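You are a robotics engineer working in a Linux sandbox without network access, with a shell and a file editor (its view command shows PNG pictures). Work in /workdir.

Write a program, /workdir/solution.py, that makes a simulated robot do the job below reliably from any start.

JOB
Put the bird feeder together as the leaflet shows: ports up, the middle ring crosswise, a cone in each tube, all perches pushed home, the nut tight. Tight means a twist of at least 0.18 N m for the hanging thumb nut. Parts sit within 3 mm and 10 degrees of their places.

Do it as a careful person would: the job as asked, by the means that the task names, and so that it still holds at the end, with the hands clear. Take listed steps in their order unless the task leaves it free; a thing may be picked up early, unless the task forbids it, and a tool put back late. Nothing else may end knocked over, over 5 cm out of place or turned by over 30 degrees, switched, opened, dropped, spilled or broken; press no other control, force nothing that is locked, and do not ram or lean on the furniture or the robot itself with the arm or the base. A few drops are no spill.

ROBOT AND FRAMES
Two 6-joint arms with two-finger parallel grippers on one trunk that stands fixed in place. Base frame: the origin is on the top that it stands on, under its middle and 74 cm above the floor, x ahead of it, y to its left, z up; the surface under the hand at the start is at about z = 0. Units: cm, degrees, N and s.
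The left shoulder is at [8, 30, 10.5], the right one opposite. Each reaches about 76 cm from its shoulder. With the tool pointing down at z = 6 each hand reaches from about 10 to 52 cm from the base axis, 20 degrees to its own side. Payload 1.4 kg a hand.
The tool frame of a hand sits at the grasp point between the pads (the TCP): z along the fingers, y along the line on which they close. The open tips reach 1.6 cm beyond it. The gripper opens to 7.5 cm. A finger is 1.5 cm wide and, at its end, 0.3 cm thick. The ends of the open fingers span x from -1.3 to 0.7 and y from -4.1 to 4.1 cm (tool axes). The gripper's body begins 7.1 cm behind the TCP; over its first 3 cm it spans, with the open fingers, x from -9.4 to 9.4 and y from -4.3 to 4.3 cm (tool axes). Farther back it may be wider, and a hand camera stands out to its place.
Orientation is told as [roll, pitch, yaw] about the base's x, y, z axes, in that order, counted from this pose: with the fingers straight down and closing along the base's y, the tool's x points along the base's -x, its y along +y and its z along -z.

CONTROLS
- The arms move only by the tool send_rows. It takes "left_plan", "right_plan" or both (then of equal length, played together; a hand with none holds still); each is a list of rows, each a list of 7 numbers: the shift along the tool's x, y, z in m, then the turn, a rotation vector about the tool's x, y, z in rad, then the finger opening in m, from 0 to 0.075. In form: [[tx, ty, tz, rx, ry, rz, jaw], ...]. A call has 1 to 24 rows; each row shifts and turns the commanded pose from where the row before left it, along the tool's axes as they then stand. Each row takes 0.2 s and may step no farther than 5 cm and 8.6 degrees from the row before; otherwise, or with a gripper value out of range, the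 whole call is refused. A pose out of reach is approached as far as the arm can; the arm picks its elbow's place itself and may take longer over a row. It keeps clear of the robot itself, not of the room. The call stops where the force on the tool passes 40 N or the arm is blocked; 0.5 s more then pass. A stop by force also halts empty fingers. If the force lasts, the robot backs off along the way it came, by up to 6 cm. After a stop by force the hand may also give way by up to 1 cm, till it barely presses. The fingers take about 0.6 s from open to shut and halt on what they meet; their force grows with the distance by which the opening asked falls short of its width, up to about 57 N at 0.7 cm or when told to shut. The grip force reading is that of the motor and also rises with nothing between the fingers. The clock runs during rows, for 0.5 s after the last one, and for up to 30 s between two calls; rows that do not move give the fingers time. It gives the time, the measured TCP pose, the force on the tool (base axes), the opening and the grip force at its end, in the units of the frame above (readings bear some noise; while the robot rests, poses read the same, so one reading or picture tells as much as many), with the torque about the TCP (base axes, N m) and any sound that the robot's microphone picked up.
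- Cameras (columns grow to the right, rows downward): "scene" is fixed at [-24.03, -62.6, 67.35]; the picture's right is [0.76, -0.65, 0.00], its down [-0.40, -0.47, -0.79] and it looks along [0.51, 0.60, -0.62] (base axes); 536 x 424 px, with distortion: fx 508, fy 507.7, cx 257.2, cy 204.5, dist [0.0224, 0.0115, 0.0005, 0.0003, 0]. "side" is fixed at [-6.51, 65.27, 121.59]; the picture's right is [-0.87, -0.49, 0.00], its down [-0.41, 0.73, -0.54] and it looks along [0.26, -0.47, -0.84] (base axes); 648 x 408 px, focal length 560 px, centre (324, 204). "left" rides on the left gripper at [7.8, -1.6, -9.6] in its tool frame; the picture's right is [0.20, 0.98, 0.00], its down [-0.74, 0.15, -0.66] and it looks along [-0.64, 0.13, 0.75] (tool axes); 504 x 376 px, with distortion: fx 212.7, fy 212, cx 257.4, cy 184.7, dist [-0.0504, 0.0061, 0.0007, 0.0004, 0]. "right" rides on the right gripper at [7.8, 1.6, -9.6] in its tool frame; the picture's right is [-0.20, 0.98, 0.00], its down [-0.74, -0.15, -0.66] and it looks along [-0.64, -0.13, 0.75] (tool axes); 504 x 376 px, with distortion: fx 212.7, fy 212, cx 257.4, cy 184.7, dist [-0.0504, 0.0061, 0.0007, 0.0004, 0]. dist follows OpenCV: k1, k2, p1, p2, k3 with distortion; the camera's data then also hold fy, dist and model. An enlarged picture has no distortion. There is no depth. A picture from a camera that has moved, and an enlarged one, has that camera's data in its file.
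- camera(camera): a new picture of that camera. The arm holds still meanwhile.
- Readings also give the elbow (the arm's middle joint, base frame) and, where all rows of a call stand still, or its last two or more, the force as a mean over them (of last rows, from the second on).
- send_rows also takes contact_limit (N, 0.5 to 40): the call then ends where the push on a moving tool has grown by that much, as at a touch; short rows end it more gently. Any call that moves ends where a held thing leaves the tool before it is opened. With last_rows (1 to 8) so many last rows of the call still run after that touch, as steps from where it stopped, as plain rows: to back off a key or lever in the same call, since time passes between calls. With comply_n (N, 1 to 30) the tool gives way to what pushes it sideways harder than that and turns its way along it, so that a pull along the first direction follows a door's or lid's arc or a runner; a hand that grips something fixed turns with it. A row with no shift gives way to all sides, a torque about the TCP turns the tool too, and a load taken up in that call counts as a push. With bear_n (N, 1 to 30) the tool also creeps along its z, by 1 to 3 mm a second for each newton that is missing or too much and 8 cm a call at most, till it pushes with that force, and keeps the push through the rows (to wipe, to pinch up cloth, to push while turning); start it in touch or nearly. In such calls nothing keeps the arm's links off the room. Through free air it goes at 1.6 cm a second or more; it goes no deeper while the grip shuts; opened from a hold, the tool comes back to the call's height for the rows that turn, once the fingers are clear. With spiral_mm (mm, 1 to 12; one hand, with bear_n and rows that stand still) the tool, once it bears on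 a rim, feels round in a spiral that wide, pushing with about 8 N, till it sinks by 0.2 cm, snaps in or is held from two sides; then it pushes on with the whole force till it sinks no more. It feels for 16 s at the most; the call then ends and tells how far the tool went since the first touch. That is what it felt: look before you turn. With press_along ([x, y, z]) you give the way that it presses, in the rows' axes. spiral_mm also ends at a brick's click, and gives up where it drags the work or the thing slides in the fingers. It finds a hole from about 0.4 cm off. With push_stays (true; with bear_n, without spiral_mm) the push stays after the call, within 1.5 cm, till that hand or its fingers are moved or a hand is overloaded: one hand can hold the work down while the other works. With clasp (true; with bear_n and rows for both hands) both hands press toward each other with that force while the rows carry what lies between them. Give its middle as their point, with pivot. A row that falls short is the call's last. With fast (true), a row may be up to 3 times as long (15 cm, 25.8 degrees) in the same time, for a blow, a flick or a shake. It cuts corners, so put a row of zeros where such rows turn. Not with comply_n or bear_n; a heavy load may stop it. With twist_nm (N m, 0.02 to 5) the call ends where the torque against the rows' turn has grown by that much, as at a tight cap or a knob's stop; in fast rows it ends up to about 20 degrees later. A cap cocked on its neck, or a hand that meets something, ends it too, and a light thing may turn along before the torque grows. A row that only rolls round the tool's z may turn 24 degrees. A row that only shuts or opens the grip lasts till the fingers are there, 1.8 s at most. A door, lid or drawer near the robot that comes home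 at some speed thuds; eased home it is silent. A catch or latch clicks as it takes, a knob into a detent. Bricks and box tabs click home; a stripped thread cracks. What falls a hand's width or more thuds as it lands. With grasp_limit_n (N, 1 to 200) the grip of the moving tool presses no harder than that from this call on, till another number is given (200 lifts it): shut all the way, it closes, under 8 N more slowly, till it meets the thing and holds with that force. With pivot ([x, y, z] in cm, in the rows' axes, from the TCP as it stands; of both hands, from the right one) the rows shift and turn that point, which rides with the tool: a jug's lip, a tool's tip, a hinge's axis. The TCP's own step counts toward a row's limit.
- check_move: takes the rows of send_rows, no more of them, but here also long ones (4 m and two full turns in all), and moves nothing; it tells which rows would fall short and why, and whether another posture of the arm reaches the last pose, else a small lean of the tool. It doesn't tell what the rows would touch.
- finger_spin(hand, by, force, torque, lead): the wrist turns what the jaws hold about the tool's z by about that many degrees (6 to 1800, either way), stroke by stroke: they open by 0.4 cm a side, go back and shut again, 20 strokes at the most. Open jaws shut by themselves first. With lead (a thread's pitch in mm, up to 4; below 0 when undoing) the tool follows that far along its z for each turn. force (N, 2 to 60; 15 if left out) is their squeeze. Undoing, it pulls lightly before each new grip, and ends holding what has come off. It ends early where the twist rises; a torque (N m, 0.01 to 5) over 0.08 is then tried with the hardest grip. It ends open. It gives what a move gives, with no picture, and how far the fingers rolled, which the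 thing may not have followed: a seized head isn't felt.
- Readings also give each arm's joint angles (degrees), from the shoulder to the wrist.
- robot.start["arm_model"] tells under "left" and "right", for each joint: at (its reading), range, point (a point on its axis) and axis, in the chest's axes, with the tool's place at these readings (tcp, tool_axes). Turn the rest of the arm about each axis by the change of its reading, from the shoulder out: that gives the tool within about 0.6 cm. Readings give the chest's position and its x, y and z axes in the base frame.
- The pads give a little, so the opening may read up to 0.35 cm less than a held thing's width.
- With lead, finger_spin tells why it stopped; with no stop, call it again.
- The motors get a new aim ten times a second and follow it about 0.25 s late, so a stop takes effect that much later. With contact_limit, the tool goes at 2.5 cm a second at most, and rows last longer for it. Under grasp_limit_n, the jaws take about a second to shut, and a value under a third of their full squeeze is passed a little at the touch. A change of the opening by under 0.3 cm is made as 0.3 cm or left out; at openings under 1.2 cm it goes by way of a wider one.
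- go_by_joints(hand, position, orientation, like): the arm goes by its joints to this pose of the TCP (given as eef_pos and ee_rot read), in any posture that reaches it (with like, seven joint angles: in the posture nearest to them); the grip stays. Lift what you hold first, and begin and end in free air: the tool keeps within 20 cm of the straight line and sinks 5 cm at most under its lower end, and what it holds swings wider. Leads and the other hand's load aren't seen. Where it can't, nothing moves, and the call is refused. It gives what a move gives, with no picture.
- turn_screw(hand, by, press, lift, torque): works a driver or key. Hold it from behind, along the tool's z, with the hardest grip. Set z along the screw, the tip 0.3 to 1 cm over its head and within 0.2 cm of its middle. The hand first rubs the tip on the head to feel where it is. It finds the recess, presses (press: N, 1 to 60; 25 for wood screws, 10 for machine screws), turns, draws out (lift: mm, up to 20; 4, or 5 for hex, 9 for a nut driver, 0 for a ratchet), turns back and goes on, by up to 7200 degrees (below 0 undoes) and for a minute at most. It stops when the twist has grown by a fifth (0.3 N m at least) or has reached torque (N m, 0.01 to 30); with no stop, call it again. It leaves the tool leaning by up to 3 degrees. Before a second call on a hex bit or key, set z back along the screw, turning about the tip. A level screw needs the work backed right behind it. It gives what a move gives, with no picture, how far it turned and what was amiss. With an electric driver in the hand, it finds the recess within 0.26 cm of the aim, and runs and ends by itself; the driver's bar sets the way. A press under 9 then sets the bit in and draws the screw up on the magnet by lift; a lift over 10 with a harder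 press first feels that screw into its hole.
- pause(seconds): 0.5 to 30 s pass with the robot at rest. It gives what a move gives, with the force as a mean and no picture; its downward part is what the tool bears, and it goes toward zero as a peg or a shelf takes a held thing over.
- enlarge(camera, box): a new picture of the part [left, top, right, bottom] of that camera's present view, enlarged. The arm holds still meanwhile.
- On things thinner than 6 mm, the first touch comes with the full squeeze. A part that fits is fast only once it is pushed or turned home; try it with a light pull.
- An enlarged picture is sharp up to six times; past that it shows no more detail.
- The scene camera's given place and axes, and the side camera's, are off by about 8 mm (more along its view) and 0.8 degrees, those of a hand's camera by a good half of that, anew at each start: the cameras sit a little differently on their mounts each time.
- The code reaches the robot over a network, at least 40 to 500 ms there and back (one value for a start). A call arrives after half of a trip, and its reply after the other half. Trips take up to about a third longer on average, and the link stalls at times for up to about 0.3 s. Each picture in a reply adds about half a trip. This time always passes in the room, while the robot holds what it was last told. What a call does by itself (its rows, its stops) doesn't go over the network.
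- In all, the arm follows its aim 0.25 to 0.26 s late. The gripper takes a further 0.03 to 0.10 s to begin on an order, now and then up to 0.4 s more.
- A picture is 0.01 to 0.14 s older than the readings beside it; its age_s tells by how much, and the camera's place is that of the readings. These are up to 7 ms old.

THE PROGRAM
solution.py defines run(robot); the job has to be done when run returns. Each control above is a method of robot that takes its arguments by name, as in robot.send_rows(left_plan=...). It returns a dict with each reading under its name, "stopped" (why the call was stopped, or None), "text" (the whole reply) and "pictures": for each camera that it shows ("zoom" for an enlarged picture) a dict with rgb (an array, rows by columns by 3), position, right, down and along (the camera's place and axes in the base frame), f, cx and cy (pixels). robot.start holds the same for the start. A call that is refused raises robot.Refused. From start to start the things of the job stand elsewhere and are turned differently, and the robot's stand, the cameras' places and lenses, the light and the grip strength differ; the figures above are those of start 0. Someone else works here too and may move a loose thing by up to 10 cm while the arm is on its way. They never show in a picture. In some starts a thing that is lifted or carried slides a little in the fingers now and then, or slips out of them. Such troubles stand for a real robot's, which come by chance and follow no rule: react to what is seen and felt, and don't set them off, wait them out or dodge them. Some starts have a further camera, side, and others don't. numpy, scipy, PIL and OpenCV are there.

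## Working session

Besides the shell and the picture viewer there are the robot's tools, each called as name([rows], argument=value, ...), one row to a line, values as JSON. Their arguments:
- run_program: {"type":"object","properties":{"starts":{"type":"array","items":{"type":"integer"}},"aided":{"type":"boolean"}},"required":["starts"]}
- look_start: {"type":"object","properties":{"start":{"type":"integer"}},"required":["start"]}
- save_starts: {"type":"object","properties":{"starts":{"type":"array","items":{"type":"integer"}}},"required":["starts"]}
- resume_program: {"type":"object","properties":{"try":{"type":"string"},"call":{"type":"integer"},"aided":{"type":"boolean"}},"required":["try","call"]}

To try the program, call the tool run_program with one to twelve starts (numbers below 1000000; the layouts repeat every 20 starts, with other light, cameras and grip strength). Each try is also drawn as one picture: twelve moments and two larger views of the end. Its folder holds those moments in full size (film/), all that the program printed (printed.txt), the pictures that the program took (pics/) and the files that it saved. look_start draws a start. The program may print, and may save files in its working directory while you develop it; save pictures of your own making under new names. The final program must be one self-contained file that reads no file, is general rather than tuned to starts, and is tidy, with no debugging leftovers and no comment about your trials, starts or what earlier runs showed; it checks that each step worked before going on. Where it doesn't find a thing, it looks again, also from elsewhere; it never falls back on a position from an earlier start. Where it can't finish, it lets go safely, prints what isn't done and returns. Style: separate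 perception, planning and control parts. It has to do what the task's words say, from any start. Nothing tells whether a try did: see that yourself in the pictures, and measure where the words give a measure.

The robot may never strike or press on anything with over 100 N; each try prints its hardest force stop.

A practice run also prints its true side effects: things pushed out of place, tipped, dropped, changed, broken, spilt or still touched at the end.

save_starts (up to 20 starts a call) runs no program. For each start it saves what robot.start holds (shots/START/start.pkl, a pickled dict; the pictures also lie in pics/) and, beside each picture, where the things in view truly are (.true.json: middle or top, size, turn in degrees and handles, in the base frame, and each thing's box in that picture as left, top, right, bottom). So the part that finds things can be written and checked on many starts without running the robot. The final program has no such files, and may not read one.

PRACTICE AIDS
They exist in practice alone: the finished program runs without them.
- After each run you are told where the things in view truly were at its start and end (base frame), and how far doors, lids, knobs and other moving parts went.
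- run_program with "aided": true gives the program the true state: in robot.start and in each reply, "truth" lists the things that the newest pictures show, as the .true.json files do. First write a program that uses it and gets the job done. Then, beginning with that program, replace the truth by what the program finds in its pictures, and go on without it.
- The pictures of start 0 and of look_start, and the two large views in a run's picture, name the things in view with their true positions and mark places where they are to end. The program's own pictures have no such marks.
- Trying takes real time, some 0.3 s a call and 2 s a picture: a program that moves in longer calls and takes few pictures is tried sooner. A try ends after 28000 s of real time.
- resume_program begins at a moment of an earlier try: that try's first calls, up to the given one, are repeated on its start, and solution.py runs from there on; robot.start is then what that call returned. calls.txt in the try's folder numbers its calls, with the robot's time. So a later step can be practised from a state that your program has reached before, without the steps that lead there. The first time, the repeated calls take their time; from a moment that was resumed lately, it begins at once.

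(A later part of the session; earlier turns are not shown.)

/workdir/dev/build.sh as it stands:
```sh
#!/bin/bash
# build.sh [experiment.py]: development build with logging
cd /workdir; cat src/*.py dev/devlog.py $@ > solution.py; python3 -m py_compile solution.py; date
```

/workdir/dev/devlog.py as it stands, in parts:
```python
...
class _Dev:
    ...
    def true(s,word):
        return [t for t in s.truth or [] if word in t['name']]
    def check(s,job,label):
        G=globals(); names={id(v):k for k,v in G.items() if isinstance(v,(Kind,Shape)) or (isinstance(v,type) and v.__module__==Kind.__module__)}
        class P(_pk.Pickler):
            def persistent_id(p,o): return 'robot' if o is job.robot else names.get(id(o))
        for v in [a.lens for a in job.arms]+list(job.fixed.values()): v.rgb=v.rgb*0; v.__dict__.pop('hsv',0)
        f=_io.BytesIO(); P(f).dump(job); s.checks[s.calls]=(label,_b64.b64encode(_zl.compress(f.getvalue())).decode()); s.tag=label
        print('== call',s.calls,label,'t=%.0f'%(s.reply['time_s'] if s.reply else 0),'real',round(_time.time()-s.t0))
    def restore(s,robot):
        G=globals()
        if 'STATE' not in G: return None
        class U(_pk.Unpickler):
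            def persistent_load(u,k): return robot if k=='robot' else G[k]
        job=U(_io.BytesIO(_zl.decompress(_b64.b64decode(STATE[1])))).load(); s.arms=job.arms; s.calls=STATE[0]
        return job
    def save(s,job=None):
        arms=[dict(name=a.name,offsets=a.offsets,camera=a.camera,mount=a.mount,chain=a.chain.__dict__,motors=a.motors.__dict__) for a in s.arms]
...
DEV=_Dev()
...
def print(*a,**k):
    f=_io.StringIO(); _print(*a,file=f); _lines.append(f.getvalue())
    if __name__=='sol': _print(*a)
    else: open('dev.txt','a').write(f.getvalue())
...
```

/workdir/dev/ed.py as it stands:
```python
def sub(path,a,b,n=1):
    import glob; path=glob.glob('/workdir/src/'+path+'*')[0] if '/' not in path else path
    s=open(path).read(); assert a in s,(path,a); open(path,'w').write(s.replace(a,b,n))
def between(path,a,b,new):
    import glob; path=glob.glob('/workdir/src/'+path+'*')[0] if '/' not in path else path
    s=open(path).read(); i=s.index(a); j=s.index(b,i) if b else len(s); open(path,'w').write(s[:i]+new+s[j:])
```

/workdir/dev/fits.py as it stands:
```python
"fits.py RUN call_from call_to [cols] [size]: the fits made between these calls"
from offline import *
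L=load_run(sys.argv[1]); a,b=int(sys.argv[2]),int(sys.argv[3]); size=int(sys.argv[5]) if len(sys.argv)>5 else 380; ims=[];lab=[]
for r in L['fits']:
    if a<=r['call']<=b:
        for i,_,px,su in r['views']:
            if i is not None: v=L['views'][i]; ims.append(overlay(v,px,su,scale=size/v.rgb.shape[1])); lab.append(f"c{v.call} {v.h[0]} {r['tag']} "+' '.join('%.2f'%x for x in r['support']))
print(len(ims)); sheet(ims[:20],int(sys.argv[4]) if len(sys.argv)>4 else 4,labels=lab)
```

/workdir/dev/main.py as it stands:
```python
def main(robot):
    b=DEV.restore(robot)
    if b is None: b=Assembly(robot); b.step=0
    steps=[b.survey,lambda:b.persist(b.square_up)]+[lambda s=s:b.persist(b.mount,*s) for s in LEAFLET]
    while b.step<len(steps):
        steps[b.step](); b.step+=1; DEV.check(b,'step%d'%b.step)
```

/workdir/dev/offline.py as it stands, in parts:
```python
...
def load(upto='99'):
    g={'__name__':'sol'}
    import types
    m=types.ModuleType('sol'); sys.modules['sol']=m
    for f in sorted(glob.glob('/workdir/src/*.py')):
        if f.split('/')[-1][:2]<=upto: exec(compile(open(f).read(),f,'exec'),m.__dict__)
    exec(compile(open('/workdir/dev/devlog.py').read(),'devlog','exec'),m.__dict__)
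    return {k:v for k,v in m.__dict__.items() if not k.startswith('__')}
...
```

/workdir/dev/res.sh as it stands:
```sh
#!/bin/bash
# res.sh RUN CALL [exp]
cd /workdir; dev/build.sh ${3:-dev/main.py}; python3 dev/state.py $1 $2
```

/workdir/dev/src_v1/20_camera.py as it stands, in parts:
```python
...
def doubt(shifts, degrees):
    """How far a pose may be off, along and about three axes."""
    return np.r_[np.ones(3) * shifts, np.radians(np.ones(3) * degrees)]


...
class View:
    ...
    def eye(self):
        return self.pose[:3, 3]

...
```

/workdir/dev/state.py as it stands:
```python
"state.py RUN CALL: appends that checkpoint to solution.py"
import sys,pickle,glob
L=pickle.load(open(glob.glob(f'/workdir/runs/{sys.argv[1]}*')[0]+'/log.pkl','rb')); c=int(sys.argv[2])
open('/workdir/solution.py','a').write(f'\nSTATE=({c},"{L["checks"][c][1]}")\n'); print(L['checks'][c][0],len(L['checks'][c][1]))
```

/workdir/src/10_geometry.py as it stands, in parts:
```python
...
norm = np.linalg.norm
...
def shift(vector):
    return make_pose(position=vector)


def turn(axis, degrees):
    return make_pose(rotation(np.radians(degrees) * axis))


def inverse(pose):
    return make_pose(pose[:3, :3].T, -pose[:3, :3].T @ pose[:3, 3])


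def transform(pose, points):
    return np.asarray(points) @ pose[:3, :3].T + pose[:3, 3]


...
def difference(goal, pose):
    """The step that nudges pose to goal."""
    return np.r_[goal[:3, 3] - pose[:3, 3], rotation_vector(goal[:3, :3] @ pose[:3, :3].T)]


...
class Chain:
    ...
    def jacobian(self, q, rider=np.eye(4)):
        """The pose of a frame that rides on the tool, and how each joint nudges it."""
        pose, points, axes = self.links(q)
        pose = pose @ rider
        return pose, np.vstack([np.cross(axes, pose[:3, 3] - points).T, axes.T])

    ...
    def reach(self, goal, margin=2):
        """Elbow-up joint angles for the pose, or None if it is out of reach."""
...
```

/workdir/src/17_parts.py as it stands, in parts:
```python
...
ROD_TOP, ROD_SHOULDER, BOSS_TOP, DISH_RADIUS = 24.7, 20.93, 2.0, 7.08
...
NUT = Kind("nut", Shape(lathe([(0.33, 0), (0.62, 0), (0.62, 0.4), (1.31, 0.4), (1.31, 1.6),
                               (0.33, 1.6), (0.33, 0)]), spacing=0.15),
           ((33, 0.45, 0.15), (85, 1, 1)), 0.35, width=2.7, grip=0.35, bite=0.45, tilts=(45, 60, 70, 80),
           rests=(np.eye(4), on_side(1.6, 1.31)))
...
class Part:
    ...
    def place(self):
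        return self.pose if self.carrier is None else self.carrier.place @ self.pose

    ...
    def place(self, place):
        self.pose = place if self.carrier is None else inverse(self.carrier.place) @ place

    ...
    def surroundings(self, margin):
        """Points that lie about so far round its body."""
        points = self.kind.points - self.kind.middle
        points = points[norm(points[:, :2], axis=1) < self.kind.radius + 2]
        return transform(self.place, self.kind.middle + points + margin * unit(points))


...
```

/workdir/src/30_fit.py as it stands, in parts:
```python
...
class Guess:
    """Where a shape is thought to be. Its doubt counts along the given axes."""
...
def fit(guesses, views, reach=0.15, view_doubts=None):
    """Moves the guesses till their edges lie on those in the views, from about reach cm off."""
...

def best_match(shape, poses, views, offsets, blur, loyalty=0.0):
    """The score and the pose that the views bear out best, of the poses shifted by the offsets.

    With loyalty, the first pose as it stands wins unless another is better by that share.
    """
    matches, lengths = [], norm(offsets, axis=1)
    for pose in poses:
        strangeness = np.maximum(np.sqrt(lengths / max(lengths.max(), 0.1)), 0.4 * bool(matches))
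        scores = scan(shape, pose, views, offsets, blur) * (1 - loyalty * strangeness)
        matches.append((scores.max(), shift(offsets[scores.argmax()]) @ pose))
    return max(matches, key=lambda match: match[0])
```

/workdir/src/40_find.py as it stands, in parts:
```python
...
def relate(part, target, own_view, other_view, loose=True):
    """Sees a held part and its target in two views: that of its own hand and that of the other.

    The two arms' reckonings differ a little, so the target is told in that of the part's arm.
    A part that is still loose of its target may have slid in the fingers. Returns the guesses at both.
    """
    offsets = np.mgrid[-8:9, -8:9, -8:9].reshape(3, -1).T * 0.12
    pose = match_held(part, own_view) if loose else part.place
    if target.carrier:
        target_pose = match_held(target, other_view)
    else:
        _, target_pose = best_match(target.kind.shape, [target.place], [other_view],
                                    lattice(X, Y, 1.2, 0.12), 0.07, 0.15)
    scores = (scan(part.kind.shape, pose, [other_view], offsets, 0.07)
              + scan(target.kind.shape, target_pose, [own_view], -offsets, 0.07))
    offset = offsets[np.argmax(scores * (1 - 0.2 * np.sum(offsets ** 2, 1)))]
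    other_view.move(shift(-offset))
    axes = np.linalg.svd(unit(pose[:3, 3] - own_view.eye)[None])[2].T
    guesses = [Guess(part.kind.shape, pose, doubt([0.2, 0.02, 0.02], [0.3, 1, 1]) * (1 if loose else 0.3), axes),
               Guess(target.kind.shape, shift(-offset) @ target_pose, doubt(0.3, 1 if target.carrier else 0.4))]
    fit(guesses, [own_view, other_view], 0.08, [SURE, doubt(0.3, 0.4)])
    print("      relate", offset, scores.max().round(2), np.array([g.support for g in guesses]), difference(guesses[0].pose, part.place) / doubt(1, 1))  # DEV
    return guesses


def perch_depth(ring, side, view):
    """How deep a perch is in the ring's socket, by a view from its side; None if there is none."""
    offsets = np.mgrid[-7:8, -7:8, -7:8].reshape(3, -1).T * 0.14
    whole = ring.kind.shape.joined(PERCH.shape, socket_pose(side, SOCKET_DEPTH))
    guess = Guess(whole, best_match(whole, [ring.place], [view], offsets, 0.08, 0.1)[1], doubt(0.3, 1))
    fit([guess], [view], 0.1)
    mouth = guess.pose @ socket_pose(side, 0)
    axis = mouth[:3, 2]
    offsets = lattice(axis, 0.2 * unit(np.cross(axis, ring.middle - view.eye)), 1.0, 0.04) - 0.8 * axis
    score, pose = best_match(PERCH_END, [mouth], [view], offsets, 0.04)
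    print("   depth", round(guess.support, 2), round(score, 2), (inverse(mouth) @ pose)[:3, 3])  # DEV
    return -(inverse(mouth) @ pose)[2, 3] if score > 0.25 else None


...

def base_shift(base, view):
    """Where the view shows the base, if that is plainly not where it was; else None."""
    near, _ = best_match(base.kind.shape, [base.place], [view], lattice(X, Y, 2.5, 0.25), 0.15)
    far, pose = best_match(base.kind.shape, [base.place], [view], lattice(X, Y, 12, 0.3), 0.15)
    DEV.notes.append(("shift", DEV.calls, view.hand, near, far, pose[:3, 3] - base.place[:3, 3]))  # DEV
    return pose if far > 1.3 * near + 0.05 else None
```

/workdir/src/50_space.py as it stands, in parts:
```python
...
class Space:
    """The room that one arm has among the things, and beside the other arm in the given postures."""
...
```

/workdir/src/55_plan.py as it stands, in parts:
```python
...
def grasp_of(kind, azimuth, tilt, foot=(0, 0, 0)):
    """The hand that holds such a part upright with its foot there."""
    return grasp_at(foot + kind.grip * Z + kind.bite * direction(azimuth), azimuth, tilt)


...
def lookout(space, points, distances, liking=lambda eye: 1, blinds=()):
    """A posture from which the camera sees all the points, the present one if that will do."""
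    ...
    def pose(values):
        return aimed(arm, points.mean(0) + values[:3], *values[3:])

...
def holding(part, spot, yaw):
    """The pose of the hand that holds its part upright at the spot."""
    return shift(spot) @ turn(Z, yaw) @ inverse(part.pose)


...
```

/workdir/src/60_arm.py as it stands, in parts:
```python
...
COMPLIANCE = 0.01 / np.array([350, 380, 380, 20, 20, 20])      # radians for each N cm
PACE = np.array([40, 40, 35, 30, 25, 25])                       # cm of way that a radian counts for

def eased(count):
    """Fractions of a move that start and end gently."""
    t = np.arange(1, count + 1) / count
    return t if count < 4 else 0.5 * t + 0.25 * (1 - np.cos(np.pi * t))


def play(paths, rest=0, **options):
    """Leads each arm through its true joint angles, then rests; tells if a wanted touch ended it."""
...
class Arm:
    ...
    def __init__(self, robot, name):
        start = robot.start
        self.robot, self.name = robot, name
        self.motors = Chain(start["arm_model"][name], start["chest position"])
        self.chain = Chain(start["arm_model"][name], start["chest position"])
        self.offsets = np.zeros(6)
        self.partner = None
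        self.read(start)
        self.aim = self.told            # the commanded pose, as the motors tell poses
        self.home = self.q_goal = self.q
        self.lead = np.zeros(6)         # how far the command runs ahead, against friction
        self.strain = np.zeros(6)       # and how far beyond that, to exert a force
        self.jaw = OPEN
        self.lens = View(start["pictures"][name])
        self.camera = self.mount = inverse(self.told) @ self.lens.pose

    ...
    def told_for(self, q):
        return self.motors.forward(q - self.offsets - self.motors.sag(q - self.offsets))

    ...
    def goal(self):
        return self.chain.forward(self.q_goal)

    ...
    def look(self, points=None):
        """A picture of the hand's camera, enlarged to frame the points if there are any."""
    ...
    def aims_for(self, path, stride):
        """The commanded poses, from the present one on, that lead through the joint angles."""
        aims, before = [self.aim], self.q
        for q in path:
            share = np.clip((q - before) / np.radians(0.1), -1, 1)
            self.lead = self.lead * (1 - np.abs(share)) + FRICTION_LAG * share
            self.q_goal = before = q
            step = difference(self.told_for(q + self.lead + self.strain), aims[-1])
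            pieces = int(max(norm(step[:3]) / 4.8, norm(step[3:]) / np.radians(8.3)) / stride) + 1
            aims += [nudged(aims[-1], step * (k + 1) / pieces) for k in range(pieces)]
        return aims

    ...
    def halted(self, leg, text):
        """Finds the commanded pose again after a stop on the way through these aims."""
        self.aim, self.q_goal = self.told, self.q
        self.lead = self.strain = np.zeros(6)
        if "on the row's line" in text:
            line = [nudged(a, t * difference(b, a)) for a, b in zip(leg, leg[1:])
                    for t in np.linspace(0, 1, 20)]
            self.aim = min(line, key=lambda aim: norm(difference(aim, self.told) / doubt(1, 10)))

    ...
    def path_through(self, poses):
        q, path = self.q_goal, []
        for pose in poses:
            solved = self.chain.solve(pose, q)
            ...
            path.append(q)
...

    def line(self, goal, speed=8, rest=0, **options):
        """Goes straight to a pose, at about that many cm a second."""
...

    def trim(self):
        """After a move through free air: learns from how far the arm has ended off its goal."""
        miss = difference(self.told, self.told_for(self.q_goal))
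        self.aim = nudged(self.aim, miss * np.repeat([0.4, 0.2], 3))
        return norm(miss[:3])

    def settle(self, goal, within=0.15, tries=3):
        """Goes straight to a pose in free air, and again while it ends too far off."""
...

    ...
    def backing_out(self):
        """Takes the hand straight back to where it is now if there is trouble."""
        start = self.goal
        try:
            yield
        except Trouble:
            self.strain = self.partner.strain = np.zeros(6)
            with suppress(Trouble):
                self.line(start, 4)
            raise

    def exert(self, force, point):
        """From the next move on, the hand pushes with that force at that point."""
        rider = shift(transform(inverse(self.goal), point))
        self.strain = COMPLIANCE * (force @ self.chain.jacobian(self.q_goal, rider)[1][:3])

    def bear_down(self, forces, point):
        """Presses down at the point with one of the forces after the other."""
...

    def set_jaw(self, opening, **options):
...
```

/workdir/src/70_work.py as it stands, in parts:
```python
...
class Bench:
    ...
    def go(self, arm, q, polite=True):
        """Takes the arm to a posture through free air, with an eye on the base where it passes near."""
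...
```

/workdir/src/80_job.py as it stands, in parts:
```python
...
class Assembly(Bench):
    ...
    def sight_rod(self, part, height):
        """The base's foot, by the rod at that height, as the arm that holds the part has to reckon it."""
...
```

View /workdir/dev/m.png

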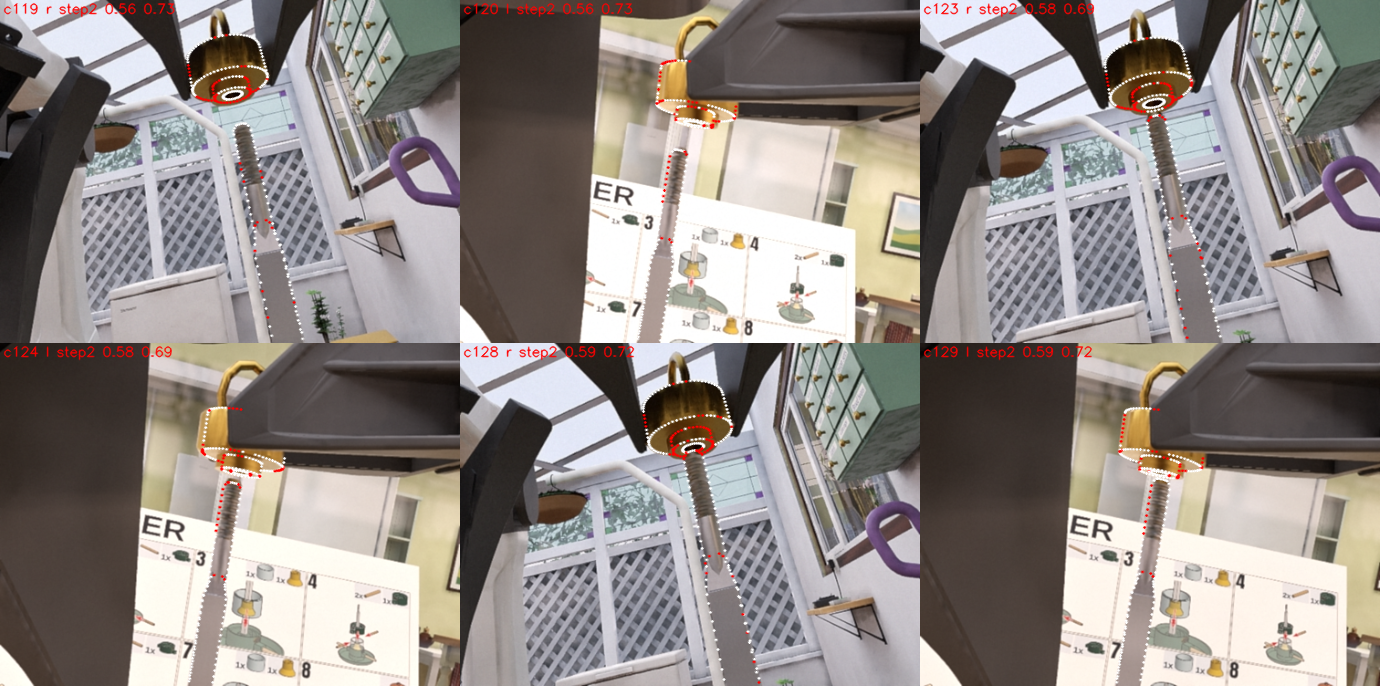

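```bash
cd /workdir/dev && cat > /tmp/p.py <<'EOF'
from ed import *
sub('60','''        self.strain = np.zeros(6)       # and how far beyond that, to exert a force
''','''        self.push = NO_PUSH             # the force that it exerts, and where on the tool
''')
sub('60','''PACE = np''','''NO_PUSH = np.zeros(3), np.eye(4)
PACE = np''')
sub('60','''            step = difference(self.told_for(q + self.lead + self.strain), aims[-1])''','''            strain = COMPLIANCE * (force @ self.chain.jacobian(q, rider)[1][:3])
            step = difference(self.told_for(q + self.lead + strain), aims[-1])''')
sub('60','''        aims, before = [self.aim], self.q
''','''        aims, before, (force, rider) = [self.aim], self.q, self.push
''')
sub('60','''        self.lead = self.strain = np.zeros(6)''','''        self.lead, self.push = np.zeros(6), NO_PUSH''')
sub('60','''            self.strain = self.partner.strain = np.zeros(6)''','''            self.push = self.partner.push = NO_PUSH''')
sub('60','''        rider = shift(transform(inverse(self.goal), point))
        self.strain = COMPLIANCE * (force @ self.chain.jacobian(self.q_goal, rider)[1][:3])''','''        self.push = force, shift(transform(inverse(self.goal), point))''')
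sub('/workdir/dev/devlog.py','s.calls=STATE[0]\n','s.calls=STATE[0]\n        for a in job.arms: a.__dict__.setdefault("push",NO_PUSH)\n')
EOF
PYTHONPATH=. python3 /tmp/p.py; grep -n strain ../src/*.py
cat > e15.py <<'EOF'
def main(robot):
    b=DEV.restore(robot); sc=b.scene; nut=b.nut; arm=nut.carrier; first,last=b.yaw,b.last; foot=b.foot
    def rep(t): print(t,DEV.calls,'lag',arm.lag,'yawlag %.1f'%np.degrees(difference(arm.place,arm.goal)[5]),'F',arm.force,'T',arm.torque,'w',arm.width,[(t['centre'],t['yaw'],t['tilt']) for t in DEV.true('base')])
    postures=[arm.chain.reach(holding(nut,foot+ROD_TOP*Z,a)) for a in np.linspace(first,last,7)]
    def liking(eye): return 1-abs(eye[2]-ROD_TOP)/40-max(0,20-norm((eye-foot)[:2]))/10
    b.go(arm.partner,lookout(Space(arm.partner,sc,partner=postures),foot+np.outer((0,12,ROD_TOP+3),Z),(20,32),liking),False)
    foot=b.sight_rod(nut,ROD_TOP)
    arm.settle(holding(nut,foot+(ROD_TOP+.25)*Z,first),.1); rep('over')
    arm.line(holding(nut,foot+(ROD_TOP-.6)*Z,first),2); rep('down'); foot=b.sight_rod(nut,ROD_TOP)
    h=nut.place[2,3]-foot[2]
    arm.line(holding(nut,foot+h*Z,first),2)
    arm.bear_down((3,),nut.middle); rep('press'); b.sight_rod(nut,ROD_TOP)
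    for k in range(4):
        for a0,a1 in zip(np.linspace(first,last,3),np.linspace(first,last,3)[1:]):
            play({arm:arm.path_through(holding(nut,foot+h*Z,a0+(a1-a0)*t) for t in eased(10))}); rep('turn %d'%a1); f=b.sight_rod(nut,ROD_TOP); print('  foot',f-foot)
        if k==0:
            arm.bear_down((-3,),nut.middle); rep('pull'); b.sight_rod(nut,ROD_TOP)
        arm.bear_down((0,),nut.middle); h=nut.place[2,3]-f[2]
        arm.set_jaw(4.2); rep('open'); arm.partner.look(nut.surroundings(2))
        play({arm:arm.path_through(holding(nut,foot+h*Z,last+(first-last)*t) for t in eased(18))}); rep('back')
        foot=b.sight_rod(nut,ROD_TOP)
        arm.set_jaw(0,grasp_limit_n=25); rep('shut'); foot=b.sight_rod(nut,ROD_TOP); h=nut.place[2,3]-foot[2]
    b.foot=foot; DEV.check(b,'nut2')
EOF
cd .. && dev/res.sh 022_start37 129 dev/e15.py
```

```text
../src/60_arm.py:153:            strain = COMPLIANCE * (force @ self.chain.jacobian(q, rider)[1][:3])
../src/60_arm.py:154:            step = difference(self.told_for(q + self.lead + strain), aims[-1])
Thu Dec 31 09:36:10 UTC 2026
nut 51540
```

resume_program(try="022_start37", call=129, aided=true)

```text
start 37: the program ran to its end; ended at 341 s after 34 calls; force stops 0; side effects: none; picture: runs/023_start37/film.png
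truly, at the start (base frame, cm): bird feeder base middle [31.0, -8.0, 12.4], turned -90.0 degrees; port ring middle [42.4, 30.8, 1.9], turned -89.0 degrees; yellow seed cone middle [42.8, 13.2, 1.7], turned -89.0 degrees; clear seed tube middle [42.7, 20.6, 2.3], turned -89.0 degrees; wooden perch middle [32.9, -36.8, 2.0], turned -89.0 degrees; wooden perch middle [33.2, -49.2, 2.0], turned -89.0 degrees; port ring middle [32.5, 30.6, 1.9], turned -89.0 degrees; yellow seed cone middle [32.8, 13.0, 1.7], turned -89.0 degrees; clear seed tube middle [32.7, 20.4, 2.3], turned -89.0 degrees; wooden perch middle [27.9, -37.0, 2.0], turned -89.0 degrees; wooden perch middle [28.2, -49.4, 2.0], turned -89.0 degrees; port ring middle [22.5, 30.4, 1.9], turned -89.0 degrees; yellow seed cone middle [22.8, 12.8, 1.7], turned -89.0 degrees; clear seed tube middle [22.7, 20.2, 2.3], turned -89.0 degrees; wooden perch middle [22.9, -37.1, 2.0], turned -89.0 degrees; wooden perch middle [23.2, -49.5, 2.0], turned -89.0 degrees
truly, at the end (base frame, cm): bird feeder base middle [30.5, -7.4, 12.4], turned -104.0 degrees; port ring middle [42.4, 30.8, 1.9], turned -89.0 degrees; yellow seed cone middle [42.8, 13.2, 1.7], turned -89.0 degrees; clear seed tube middle [42.7, 20.6, 2.3], turned -89.0 degrees; wooden perch middle [32.9, -36.8, 2.0], turned -89.0 degrees; wooden perch middle [33.2, -49.2, 2.0], turned -89.0 degrees; port ring middle [32.5, 30.6, 1.9], turned -89.0 degrees; yellow seed cone middle [32.8, 13.0, 1.7], turned -89.0 degrees; clear seed tube middle [32.7, 20.4, 2.3], turned -89.0 degrees; wooden perch middle [27.9, -37.0, 2.0], turned -89.0 degrees; wooden perch middle [28.2, -49.4, 2.0], turned -89.0 degrees; port ring middle [22.5, 30.4, 1.9], turned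 -89.0 degrees; yellow seed cone middle [22.8, 12.8, 1.7], turned -89.0 degrees; clear seed tube middle [22.7, 20.2, 2.3], turned -89.0 degrees; wooden perch middle [22.9, -37.1, 2.0], turned -89.0 degrees; wooden perch middle [23.2, -49.5, 2.0], turned -89.0 degrees
 {part.kind.name} and the rod aren't to be seen together")
<run_path>.Trouble: the nut and the rod aren't to be seen together

real 312 cpu 10 calls 163 pics 19
```

```bash
cd /workdir && cat runs/023_start37/dev.txt | cut -c1-220 && cd dev && python3 fits.py 023_start37 130 170 6 300
```

```text
   climb lookout [0.7 0.7 0.7 0.7] [  4.   7.   3. -13.  45.  17.  33.  28.]
      relate [ 0.24 -0.48  0.12] 1.12 [0.58 0.7 ] [ 0.   -0.11 -0.05 -0.1  -0.25  0.36]
   rel [ 0.02  0.05 25.05] [-0.26  1.2 ]
over 141 lag [ 0.01  0.01 -0.04] yawlag 0.1 F [ 3.4 -1.9  1.9] T [-0.09 -0.02  0.  ] w 2.7 [([31.0, -8.0, 12.4], -90.0, 0)]
down 142 lag [-0.05  0.07  0.58] yawlag 0.4 F [-3.   1.7  0.1] T [ 0.07 -0.02  0.02] w 2.66 [([31.0, -8.0, 12.4], -90.0, 0)]
      relate [0.24 0.   0.12] 0.99 [0.61 0.69] [ 0.03 -0.14 -0.04 -2.03 -0.4   0.47]
   rel [-0.04 -0.04 24.54] [-0.62  0.74]
press 146 lag [ 0.01 -0.13 -0.36] yawlag -0.6 F [ 3.9 -0.8  1.1] T [0.03 0.02 0.04] w 2.66 [([31.0, -8.0, 12.4], -90.0, 0)]
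      relate [0.24 0.24 0.12] 0.93 [0.57 0.72] [ 0.   -0.06 -0.04 -0.94 -0.27  0.43]
   rel [ 0.02  0.01 24.14] [0.42 1.81]
turn 42 149 lag [-0.15 -0.24 -0.69] yawlag -0.2 F [4.3 2.  2.1] T [ 0.04 -0.08  0.05] w 2.66 [([30.8, -8.1, 12.4], -93.0, 0)]
      relate [0.12 0.   0.24] 1.11 [0.68 0.7 ] [ 0.05  0.03  0.01  0.73 -1.14 -0.  ]
   rel [ 0.08  0.04 23.86] [ 0.39 -0.1 ]
  foot [-0.21 -0.27 -0.01]
turn -15 152 lag [-0.2   0.17 -0.6 ] yawlag 1.0 F [ 0.7 -4.  -5.2] T [ 0.03 -0.08  0.01] w 2.66 [([30.6, -7.4, 12.4], -103.0, 0)]
      relate [ 0.   -0.24  0.12] 0.96 [0.6  0.55] [ 0.08 -0.03  0.03 -0.35 -1.61 -0.47]
   rel [ 0.05 -0.05 24.  ] [ 0.74 -0.37]
  foot [-0.21  0.21 -0.06]
pull 155 lag [-0.31  0.08 -0.51] yawlag 0.5 F [-0.5  1.3 -5.1] T [0.08 0.06 0.02] w 2.66 [([30.5, -7.5, 12.4], -104.0, 0)]
      relate [ 0.   -0.48  0.12] 0.88 [0.6  0.53] [-0.03  0.02 -0.02  0.01 -0.17 -0.1 ]
   rel [-0.03 -0.01 23.93] [ 0.43 -0.08]
open 159 lag [-0.06  0.05  0.08] yawlag 0.2 F [ 0.5  -1.3  -1.99] T [0.05 0.06 0.02] w 4.14 [([30.5, -7.4, 12.4], -104.0, 0)]
back 161 lag [ 0.02 -0.03  0.07] yawlag 0.2 F [-3.   2.9 -2.2] T [-0.03 -0.01 -0.01] w 4.14 [([30.5, -7.4, 12.4], -104.0, 0)]
      relate [ 0.24 -0.72  0.  ] 0.66 [0.23 0.51] [-0.07  0.2  -0.16 11.4   1.83  0.04]
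Traceback (most recent call last):
  File "solution.py", line 2357, in run
    try: main(robot)
         ~~~~^^^^^^^
  File "solution.py", line 2380, in main
    foot=b.sight_rod(nut,ROD_TOP)
  File "solution.py", line 2209, in sight_rod
    raise Trouble(f"the {part.kind.name} and the rod aren't to be seen together")
<run_path>.Trouble: the nut and the rod aren't to be seen together

real 312 cpu 10 calls 163 pics 19
14
```

View /workdir/dev/m.png

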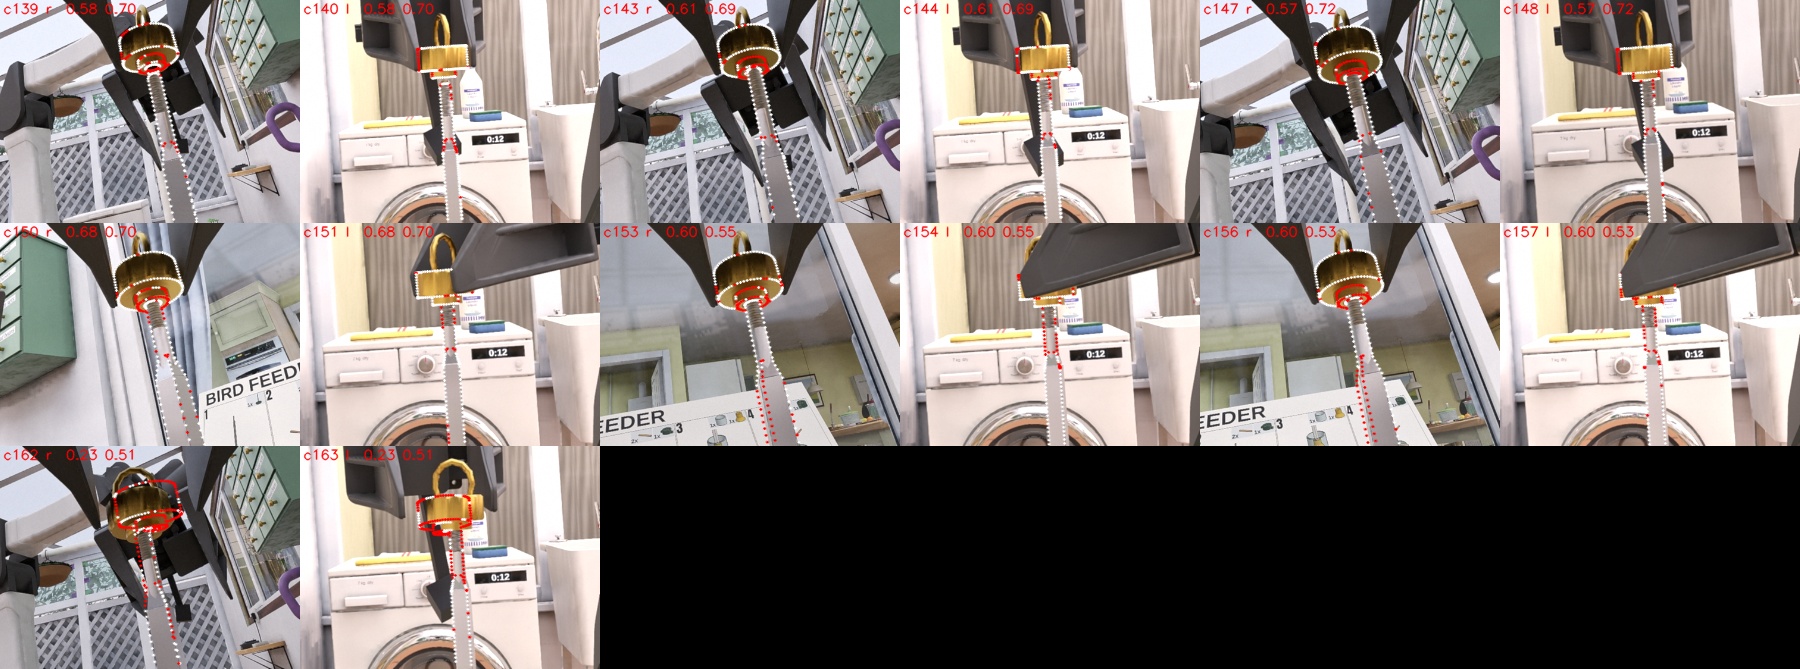

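```bash
cd /workdir/dev && cat > /tmp/p.py <<'EOF'
from ed import *
sub('60','''    def trim(self):''','''    def swing(self, spot, degrees, speed=35, **options):
        """Goes round the vertical through the spot, at about that many degrees a second."""
        start = shift(-spot) @ self.goal
        poses = [shift(spot) @ turn(Z, degrees * t) @ start for t in eased(int(abs(degrees) / (0.2 * speed)) + 1)]
        return play({self: self.path_through(poses)}, **options)

    def trim(self):''')
sub('40','''def base_shift(''','''def find_nut(spot, views):
    """A guess at the nut on the rod's thread, near the spot."""
    guess = Guess(NUT.shape, best_match(NUT.shape, [shift(spot)], views, cube(1.2, 0.12), 0.07, 0.1)[1], doubt(0.3, 2))
    fit([guess], views, 0.1)
    print("   nut", guess.pose[:3, 3], np.degrees(guess.pose[:2, 2]), round(guess.support, 2))  # DEV
    return guess


def base_shift(''')
sub('30','''def best_match(''','''def cube(radius, step):
    ticks = np.arange(-round(radius / step), round(radius / step) + 1) * step
    return np.array(list(itertools.product(ticks, repeat=3)))


def best_match(''')
sub('40','np.mgrid[-8:9, -8:9, -8:9].reshape(3, -1).T * 0.12','cube(0.96, 0.12)')
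sub('40','np.mgrid[-7:8, -7:8, -7:8].reshape(3, -1).T * 0.14','cube(1, 0.14)')
EOF
PYTHONPATH=. python3 /tmp/p.py
cat > e15.py <<'EOF'
def main(robot):
    b=DEV.restore(robot); sc=b.scene; nut=b.nut; arm=nut.carrier; first,last=b.yaw,b.last; foot=b.foot
    def rep(t): print(t,DEV.calls,'lag',arm.lag,'yawlag %.1f'%np.degrees(difference(arm.place,arm.goal)[5]),'F',arm.force,'T',arm.torque,'w',arm.width,[(t['centre'],t['yaw'],t['tilt']) for t in DEV.true('base')])
    postures=[arm.chain.reach(holding(nut,foot+ROD_TOP*Z,a)) for a in np.linspace(first,last,7)]
    def liking(eye): return 1-abs(eye[2]-ROD_TOP)/40-max(0,20-norm((eye-foot)[:2]))/10
    b.go(arm.partner,lookout(Space(arm.partner,sc,partner=postures),foot+np.outer((0,12,ROD_TOP+3),Z),(20,32),liking),False)
    foot=b.sight_rod(nut,ROD_TOP)
    arm.settle(holding(nut,foot+(ROD_TOP+.25)*Z,first),.1); rep('over')
    arm.line(holding(nut,foot+(ROD_TOP-.7)*Z,first),2); rep('down')
    arm.bear_down((3,7),nut.middle); rep('press'); foot=b.sight_rod(nut,ROD_TOP)
    spot=transform(arm.goal@nut.pose,np.zeros(3))
    for k in range(7):
        arm.swing(spot,last-first); rep('turn')
        arm.bear_down((3,0),spot); arm.set_jaw(4.5); rep('open')
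        pts=spot+Z+cube(2.5,2.5); V=[arm.look(pts)]
        arm.swing(spot,first-last); V.append(arm.look(pts))
        spot=find_nut(spot,V).pose[:3,3]
        arm.settle(grasp_of(NUT,first,78 if k<3 else 62,spot),.1)
        arm.set_jaw(0,grasp_limit_n=25); rep('shut'); arm.bear_down((3,7),spot+Z); rep('press')
    b.spot=spot; DEV.check(b,'nut2')
EOF
cd .. && dev/res.sh 022_start37 129 dev/e15.py
```

```text
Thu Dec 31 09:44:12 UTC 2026
nut 51540
```

resume_program(try="022_start37", call=129, aided=true)

```text
start 37: the program ran to its end; ended at 481 s after 102 calls; force stops 0; side effects: bf nut is still touched; picture: runs/024_start37/film.png
truly, at the start (base frame, cm): bird feeder base middle [31.0, -8.0, 12.4], turned -90.0 degrees; port ring middle [42.4, 30.8, 1.9], turned -89.0 degrees; yellow seed cone middle [42.8, 13.2, 1.7], turned -89.0 degrees; clear seed tube middle [42.7, 20.6, 2.3], turned -89.0 degrees; wooden perch middle [32.9, -36.8, 2.0], turned -89.0 degrees; wooden perch middle [33.2, -49.2, 2.0], turned -89.0 degrees; port ring middle [32.5, 30.6, 1.9], turned -89.0 degrees; yellow seed cone middle [32.8, 13.0, 1.7], turned -89.0 degrees; clear seed tube middle [32.7, 20.4, 2.3], turned -89.0 degrees; wooden perch middle [27.9, -37.0, 2.0], turned -89.0 degrees; wooden perch middle [28.2, -49.4, 2.0], turned -89.0 degrees; port ring middle [22.5, 30.4, 1.9], turned -89.0 degrees; yellow seed cone middle [22.8, 12.8, 1.7], turned -89.0 degrees; clear seed tube middle [22.7, 20.2, 2.3], turned -89.0 degrees; wooden perch middle [22.9, -37.1, 2.0], turned -89.0 degrees; wooden perch middle [23.2, -49.5, 2.0], turned -89.0 degrees
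truly, at the end (base frame, cm): bird feeder base middle [30.8, -7.7, 12.4], turned -105.0 degrees; port ring middle [42.4, 30.8, 1.9], turned -89.0 degrees; yellow seed cone middle [42.8, 13.2, 1.7], turned -89.0 degrees; clear seed tube middle [42.7, 20.6, 2.3], turned -89.0 degrees; wooden perch middle [32.9, -36.8, 2.0], turned -89.0 degrees; wooden perch middle [33.2, -49.2, 2.0], turned -89.0 degrees; port ring middle [32.5, 30.6, 1.9], turned -89.0 degrees; yellow seed cone middle [32.8, 13.0, 1.7], turned -89.0 degrees; clear seed tube middle [32.7, 20.4, 2.3], turned -89.0 degrees; wooden perch middle [27.9, -37.0, 2.0], turned -89.0 degrees; wooden perch middle [28.2, -49.4, 2.0], turned -89.0 degrees; port ring middle [22.5, 30.4, 1.9], turned -89.0 degrees; yellow seed cone middle [22.8, 12.8, 1.7], turned -89.0 degrees; clear seed tube middle [22.7, 20.2, 2.3], turned -89.0 degrees; wooden perch middle [22.9, -37.1, 2.0], turned -89.0 degrees; wooden perch middle [23.2, -49.5, 2.0], turned -89.0 degrees
== call 231 nut2 t=480 real 254
  yawlag 0.0 F [-0.8  0.   4.8] T [-0.02  0.02  0.04] w 2.74 [([30.8, -7.7, 12.4], -105.0, 0)]
== call 231 nut2 t=480 real 254
real 254 cpu 12 calls 231 pics 22
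```

```bash
cd /workdir && cat runs/024_start37/dev.txt | cut -c1-200
```

```text
   climb lookout [0.7 0.7 0.7 0.7] [  4.   7.   3. -13.  45.  17.  33.  28.]
      relate [ 0.12 -0.36  0.12] 1.08 [0.58 0.67] [ 0.   -0.08 -0.04 -0.23 -0.01  0.01]
   rel [ 0.02  0.21 25.05] [-0.02  1.33]
over 141 lag [ 0.07 -0.01  0.05] yawlag 0.1 F [-3.8  3.1 -2.8] T [-0.07 -0.07 -0.06] w 2.7 [([31.0, -8.0, 12.4], -90.0, 0)]
down 142 lag [ 0.04 -0.02  0.14] yawlag -0.1 F [ 2.9 -0.4 -0.2] T [-0.06  0.03 -0.01] w 2.7 [([31.0, -8.0, 12.4], -90.0, 0)]
press 144 lag [ 0.01 -0.01 -0.07] yawlag 0.0 F [ 2.5 -0.1  4.5] T [-0.04  0.06 -0.01] w 2.66 [([31.0, -8.0, 12.4], -90.0, 0)]
      relate [ 0.12 -0.12  0.24] 0.98 [0.58 0.74] [ 0.   -0.14 -0.08 -0.49 -0.01 -0.  ]
   rel [-0.    0.06 23.83] [0.12 0.08]
turn 147 lag [-0.15  0.04 -0.03] yawlag 0.3 F [ 0.9 -5.   1.6] T [0.16 0.03 0.04] w 2.66 [([30.7, -8.1, 12.4], -96.0, 0)]
open 150 lag [0.01 0.02 0.15] yawlag 0.1 F [-1.28  2.32  0.28] T [-0.03  0.01  0.  ] w 4.48 [([30.7, -8.2, 12.4], -96.0, 0)]
   nut [30.02 -8.07 23.85] [-0.32 -0.48] 0.47
shut 157 lag [-0.02 -0.04  0.05] yawlag 0.1 F [0.06 0.36 0.36] T [-0.07  0.07  0.  ] w 2.7 [([30.7, -8.2, 12.4], -96.0, 0)]
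press 159 lag [-0.1  -0.02 -0.07] yawlag -0.1 F [ 3.4 -1.7  6.6] T [-0.04  0.07  0.03] w 2.7 [([30.7, -8.2, 12.4], -96.0, 0)]
turn 160 lag [ 0.    0.37 -0.07] yawlag 0.1 F [ 2.5 -1.5  4.6] T [-0.01  0.11  0.05] w 2.66 [([30.8, -7.8, 12.4], -101.0, 0)]
open 163 lag [-0.01  0.16 -0.05] yawlag -0.0 F [ 1.11 -2.15 -0.77] T [ 0.02 -0.06  0.  ] w 4.48 [([30.9, -7.8, 12.4], -101.0, 0)]
   nut [30.06 -7.71 23.79] [-0.01  0.07] 0.44
shut 168 lag [-0.02  0.12 -0.07] yawlag -0.1 F [ 0.22 -0.62  0.19] T [ 0.06 -0.04  0.  ] w 2.74 [([30.9, -7.8, 12.4], -101.0, 0)]
press 170 lag [-0.01 -0.   -0.15] yawlag 0.1 F [ 3.6 -1.4  5.3] T [ 0.06 -0.03  0.05] w 2.74 [([30.9, -7.8, 12.4], -101.0, 0)]
turn 171 lag [-0.01  0.06 -0.18] yawlag 0.4 F [ 0.7 -5.3  3.1] T [ 0.01 -0.03  0.08] w 2.74 [([30.8, -7.8, 12.4], -103.0, 0)]
open 174 lag [ 0.02 -0.02 -0.08] yawlag 0.1 F [-0.04 -0.37  0.02] T [0.04 0.02 0.  ] w 4.51 [([30.8, -7.8, 12.4], -103.0, 0)]
   nut [30.08 -7.63 23.78] [0.12 0.2 ] 0.48
shut 179 lag [-0.05  0.01 -0.06] yawlag 0.1 F [-0.23  0.03  0.34] T [-0.01 -0.08 -0.02] w 2.74 [([30.8, -7.8, 12.4], -103.0, 0)]
press 181 lag [-0.02 -0.11 -0.17] yawlag 0.1 F [-4.8  1.1  1.5] T [ 0.01 -0.16 -0.02] w 2.74 [([30.8, -7.8, 12.4], -103.0, 0)]
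turn 182 lag [-0.04  0.14 -0.13] yawlag 0.3 F [-2.9  3.8  6.8] T [-0.01  0.04  0.04] w 2.74 [([30.8, -7.6, 12.4], -104.0, 0)]
open 185 lag [-0.03  0.07 -0.09] yawlag 0.4 F [-0.41 -0.64 -0.63] T [0.03 0.01 0.01] w 4.55 [([30.8, -7.6, 12.4], -104.0, 0)]
   nut [30.15 -7.59 23.74] [-0.6  -0.16] 0.51
shut 192 lag [ 0.   -0.1  -0.07] yawlag -0.1 F [-0.6   0.12 -0.12] T [ 0.03 -0.13 -0.03] w 2.74 [([30.9, -7.6, 12.4], -104.0, 0)]
press 194 lag [-0.16 -0.05 -0.15] yawlag 0.0 F [ 3.8 -0.6  5.4] T [ 0.15 -0.01  0.06] w 2.74 [([30.8, -7.7, 12.4], -104.0, 0)]
turn 195 lag [-0.22  0.02 -0.2 ] yawlag 0.4 F [-2.  -3.7  2.3] T [ 0.07 -0.01  0.04] w 2.7 [([30.8, -7.6, 12.4], -104.0, 0)]
open 198 lag [-0.21  0.01 -0.08] yawlag 0.4 F [-0.2   0.09  0.08] T [-0.03 -0.02  0.  ] w 4.51 [([30.8, -7.7, 12.4], -104.0, 0)]
   nut [30.03 -7.57 23.73] [ 0.01 -0.74] 0.63
shut 203 lag [-0.03  0.07  0.06] yawlag 0.1 F [ 0.3  -0.26  0.27] T [ 0.02 -0.08 -0.02] w 2.66 [([30.8, -7.7, 12.4], -104.0, 0)]
press 205 lag [ 0.   -0.01 -0.06] yawlag -0.1 F [0.1 1.  4.3] T [ 0.03  0.12 -0.01] w 2.66 [([30.8, -7.7, 12.4], -104.0, 0)]
turn 206 lag [-0.09  0.09 -0.05] yawlag 0.2 F [ 1.6 -3.5  1. ] T [ 0.01 -0.02  0.06] w 2.66 [([30.8, -7.7, 12.4], -104.0, 0)]
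open 209 lag [-0.09  0.05  0.06] yawlag 0.1 F [ 0.   -1.96 -1.76] T [0.06 0.04 0.03] w 4.48 [([30.8, -7.7, 12.4], -104.0, 0)]
   nut [30.08 -7.53 23.69] [-0.06 -0.27] 0.64
shut 216 lag [-0.07 -0.01  0.05] yawlag -0.1 F [-1.12 -0.11 -0.06] T [-0.13 -0.07 -0.01] w 2.7 [([30.8, -7.6, 12.4], -104.0, 0)]
press 218 lag [-0.05 -0.06 -0.1 ] yawlag -0.0 F [-2.5 -1.   4.3] T [ 0.06 -0.04  0.  ] w 2.7 [([30.8, -7.7, 12.4], -104.0, 0)]
turn 219 lag [-0.11  0.03 -0.05] yawlag 0.2 F [ 0.2 -4.9  4. ] T [ 0.18 -0.04  0.06] w 2.66 [([30.8, -7.7, 12.4], -104.0, 0)]
open 222 lag [-0.03 -0.01  0.04] yawlag -0.1 F [-0.12 -0.14 -0.26] T [ 0.01 -0.01 -0.03] w 4.48 [([30.8, -7.6, 12.4], -105.0, 0)]
   nut [30.24 -7.52 23.64] [ 1.06 -0.33] 0.53
shut 229 lag [-0.16  0.01  0.03] yawlag 0.1 F [-1.62  0.18 -0.52] T [-0.12  0.    0.03] w 2.74 [([30.8, -7.7, 12.4], -105.0, 0)]
press 231 lag [-0.14 -0.08 -0.09] yawlag 0.0 F [-0.8  0.   4.8] T [-0.02  0.02  0.04] w 2.74 [([30.8, -7.7, 12.4], -105.0, 0)]
== call 231 nut2 t=480 real 254
real 254 cpu 12 calls 231 pics 22
```

```bash
cd /workdir; grep -v climb runs/022_start25/dev.txt | cut -c1-250 | tail -22; cd dev; python3 fits.py 022_start25 93 100 4 400
```

```text
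  seek tube 0.47/1.00(19.6 25.1 2.05) 0.46/1.00(29.6 25.4 2.07) 0.39/1.00(39.6 25.7 2.16) 0.21/1.00(16.3 16.8 1.87) 0.17/1.00(26.3 -39.4 2.23)
level [-0.02 -0.08] -0.14 [ 0.14 -0.1   0.07  0.11  0.01 -0.1  -0.11 -0.06  0.06  0.07  0.12  0.    0.01 -0.09  0.03 -0.1  -0.07 -0.05  0.04]
   lost []
   stack [ 0.08 -0.11 -0.11 -0.05  0.09  0.05] 0.57
   yaw [26.92 -2.37 -0.11] 0.57 [(-60, 0.51), (-46, 0.4), (-1, 0.73), (-1, 0.73), (-1, 0.72), (21, 0.44)]
== call 92 step2 t=175 real 309
   resting [(90, 0.22), (-90, 0.24), (99, 0.19), (-77, 0.18), (-157, 0.24), (22, 0.26), (110, 0.27), (-100, 0.17)]
Traceback (most recent call last):
  File "solution.py", line 2355, in run
    try: main(robot)
         ~~~~^^^^^^^
  File "solution.py", line 2360, in main
    nut,yaw=b.take_for_rod(NUT,shift(NUT_SEAT*Z)); arm=nut.carrier
            ~~~~~~~~~~~~~~^^^^^^^^^^^^^^^^^^^^^^^
  File "solution.py", line 2165, in take_for_rod
    self.inspect(parts[0])
    ~~~~~~~~~~~~^^^^^^^^^^
  File "solution.py", line 1987, in inspect
    raise Trouble(f"the {part.kind.name} isn't where it was")
<run_path>.Trouble: the nut isn't where it was

real 330 cpu 76 calls 100 pics 50
16
```

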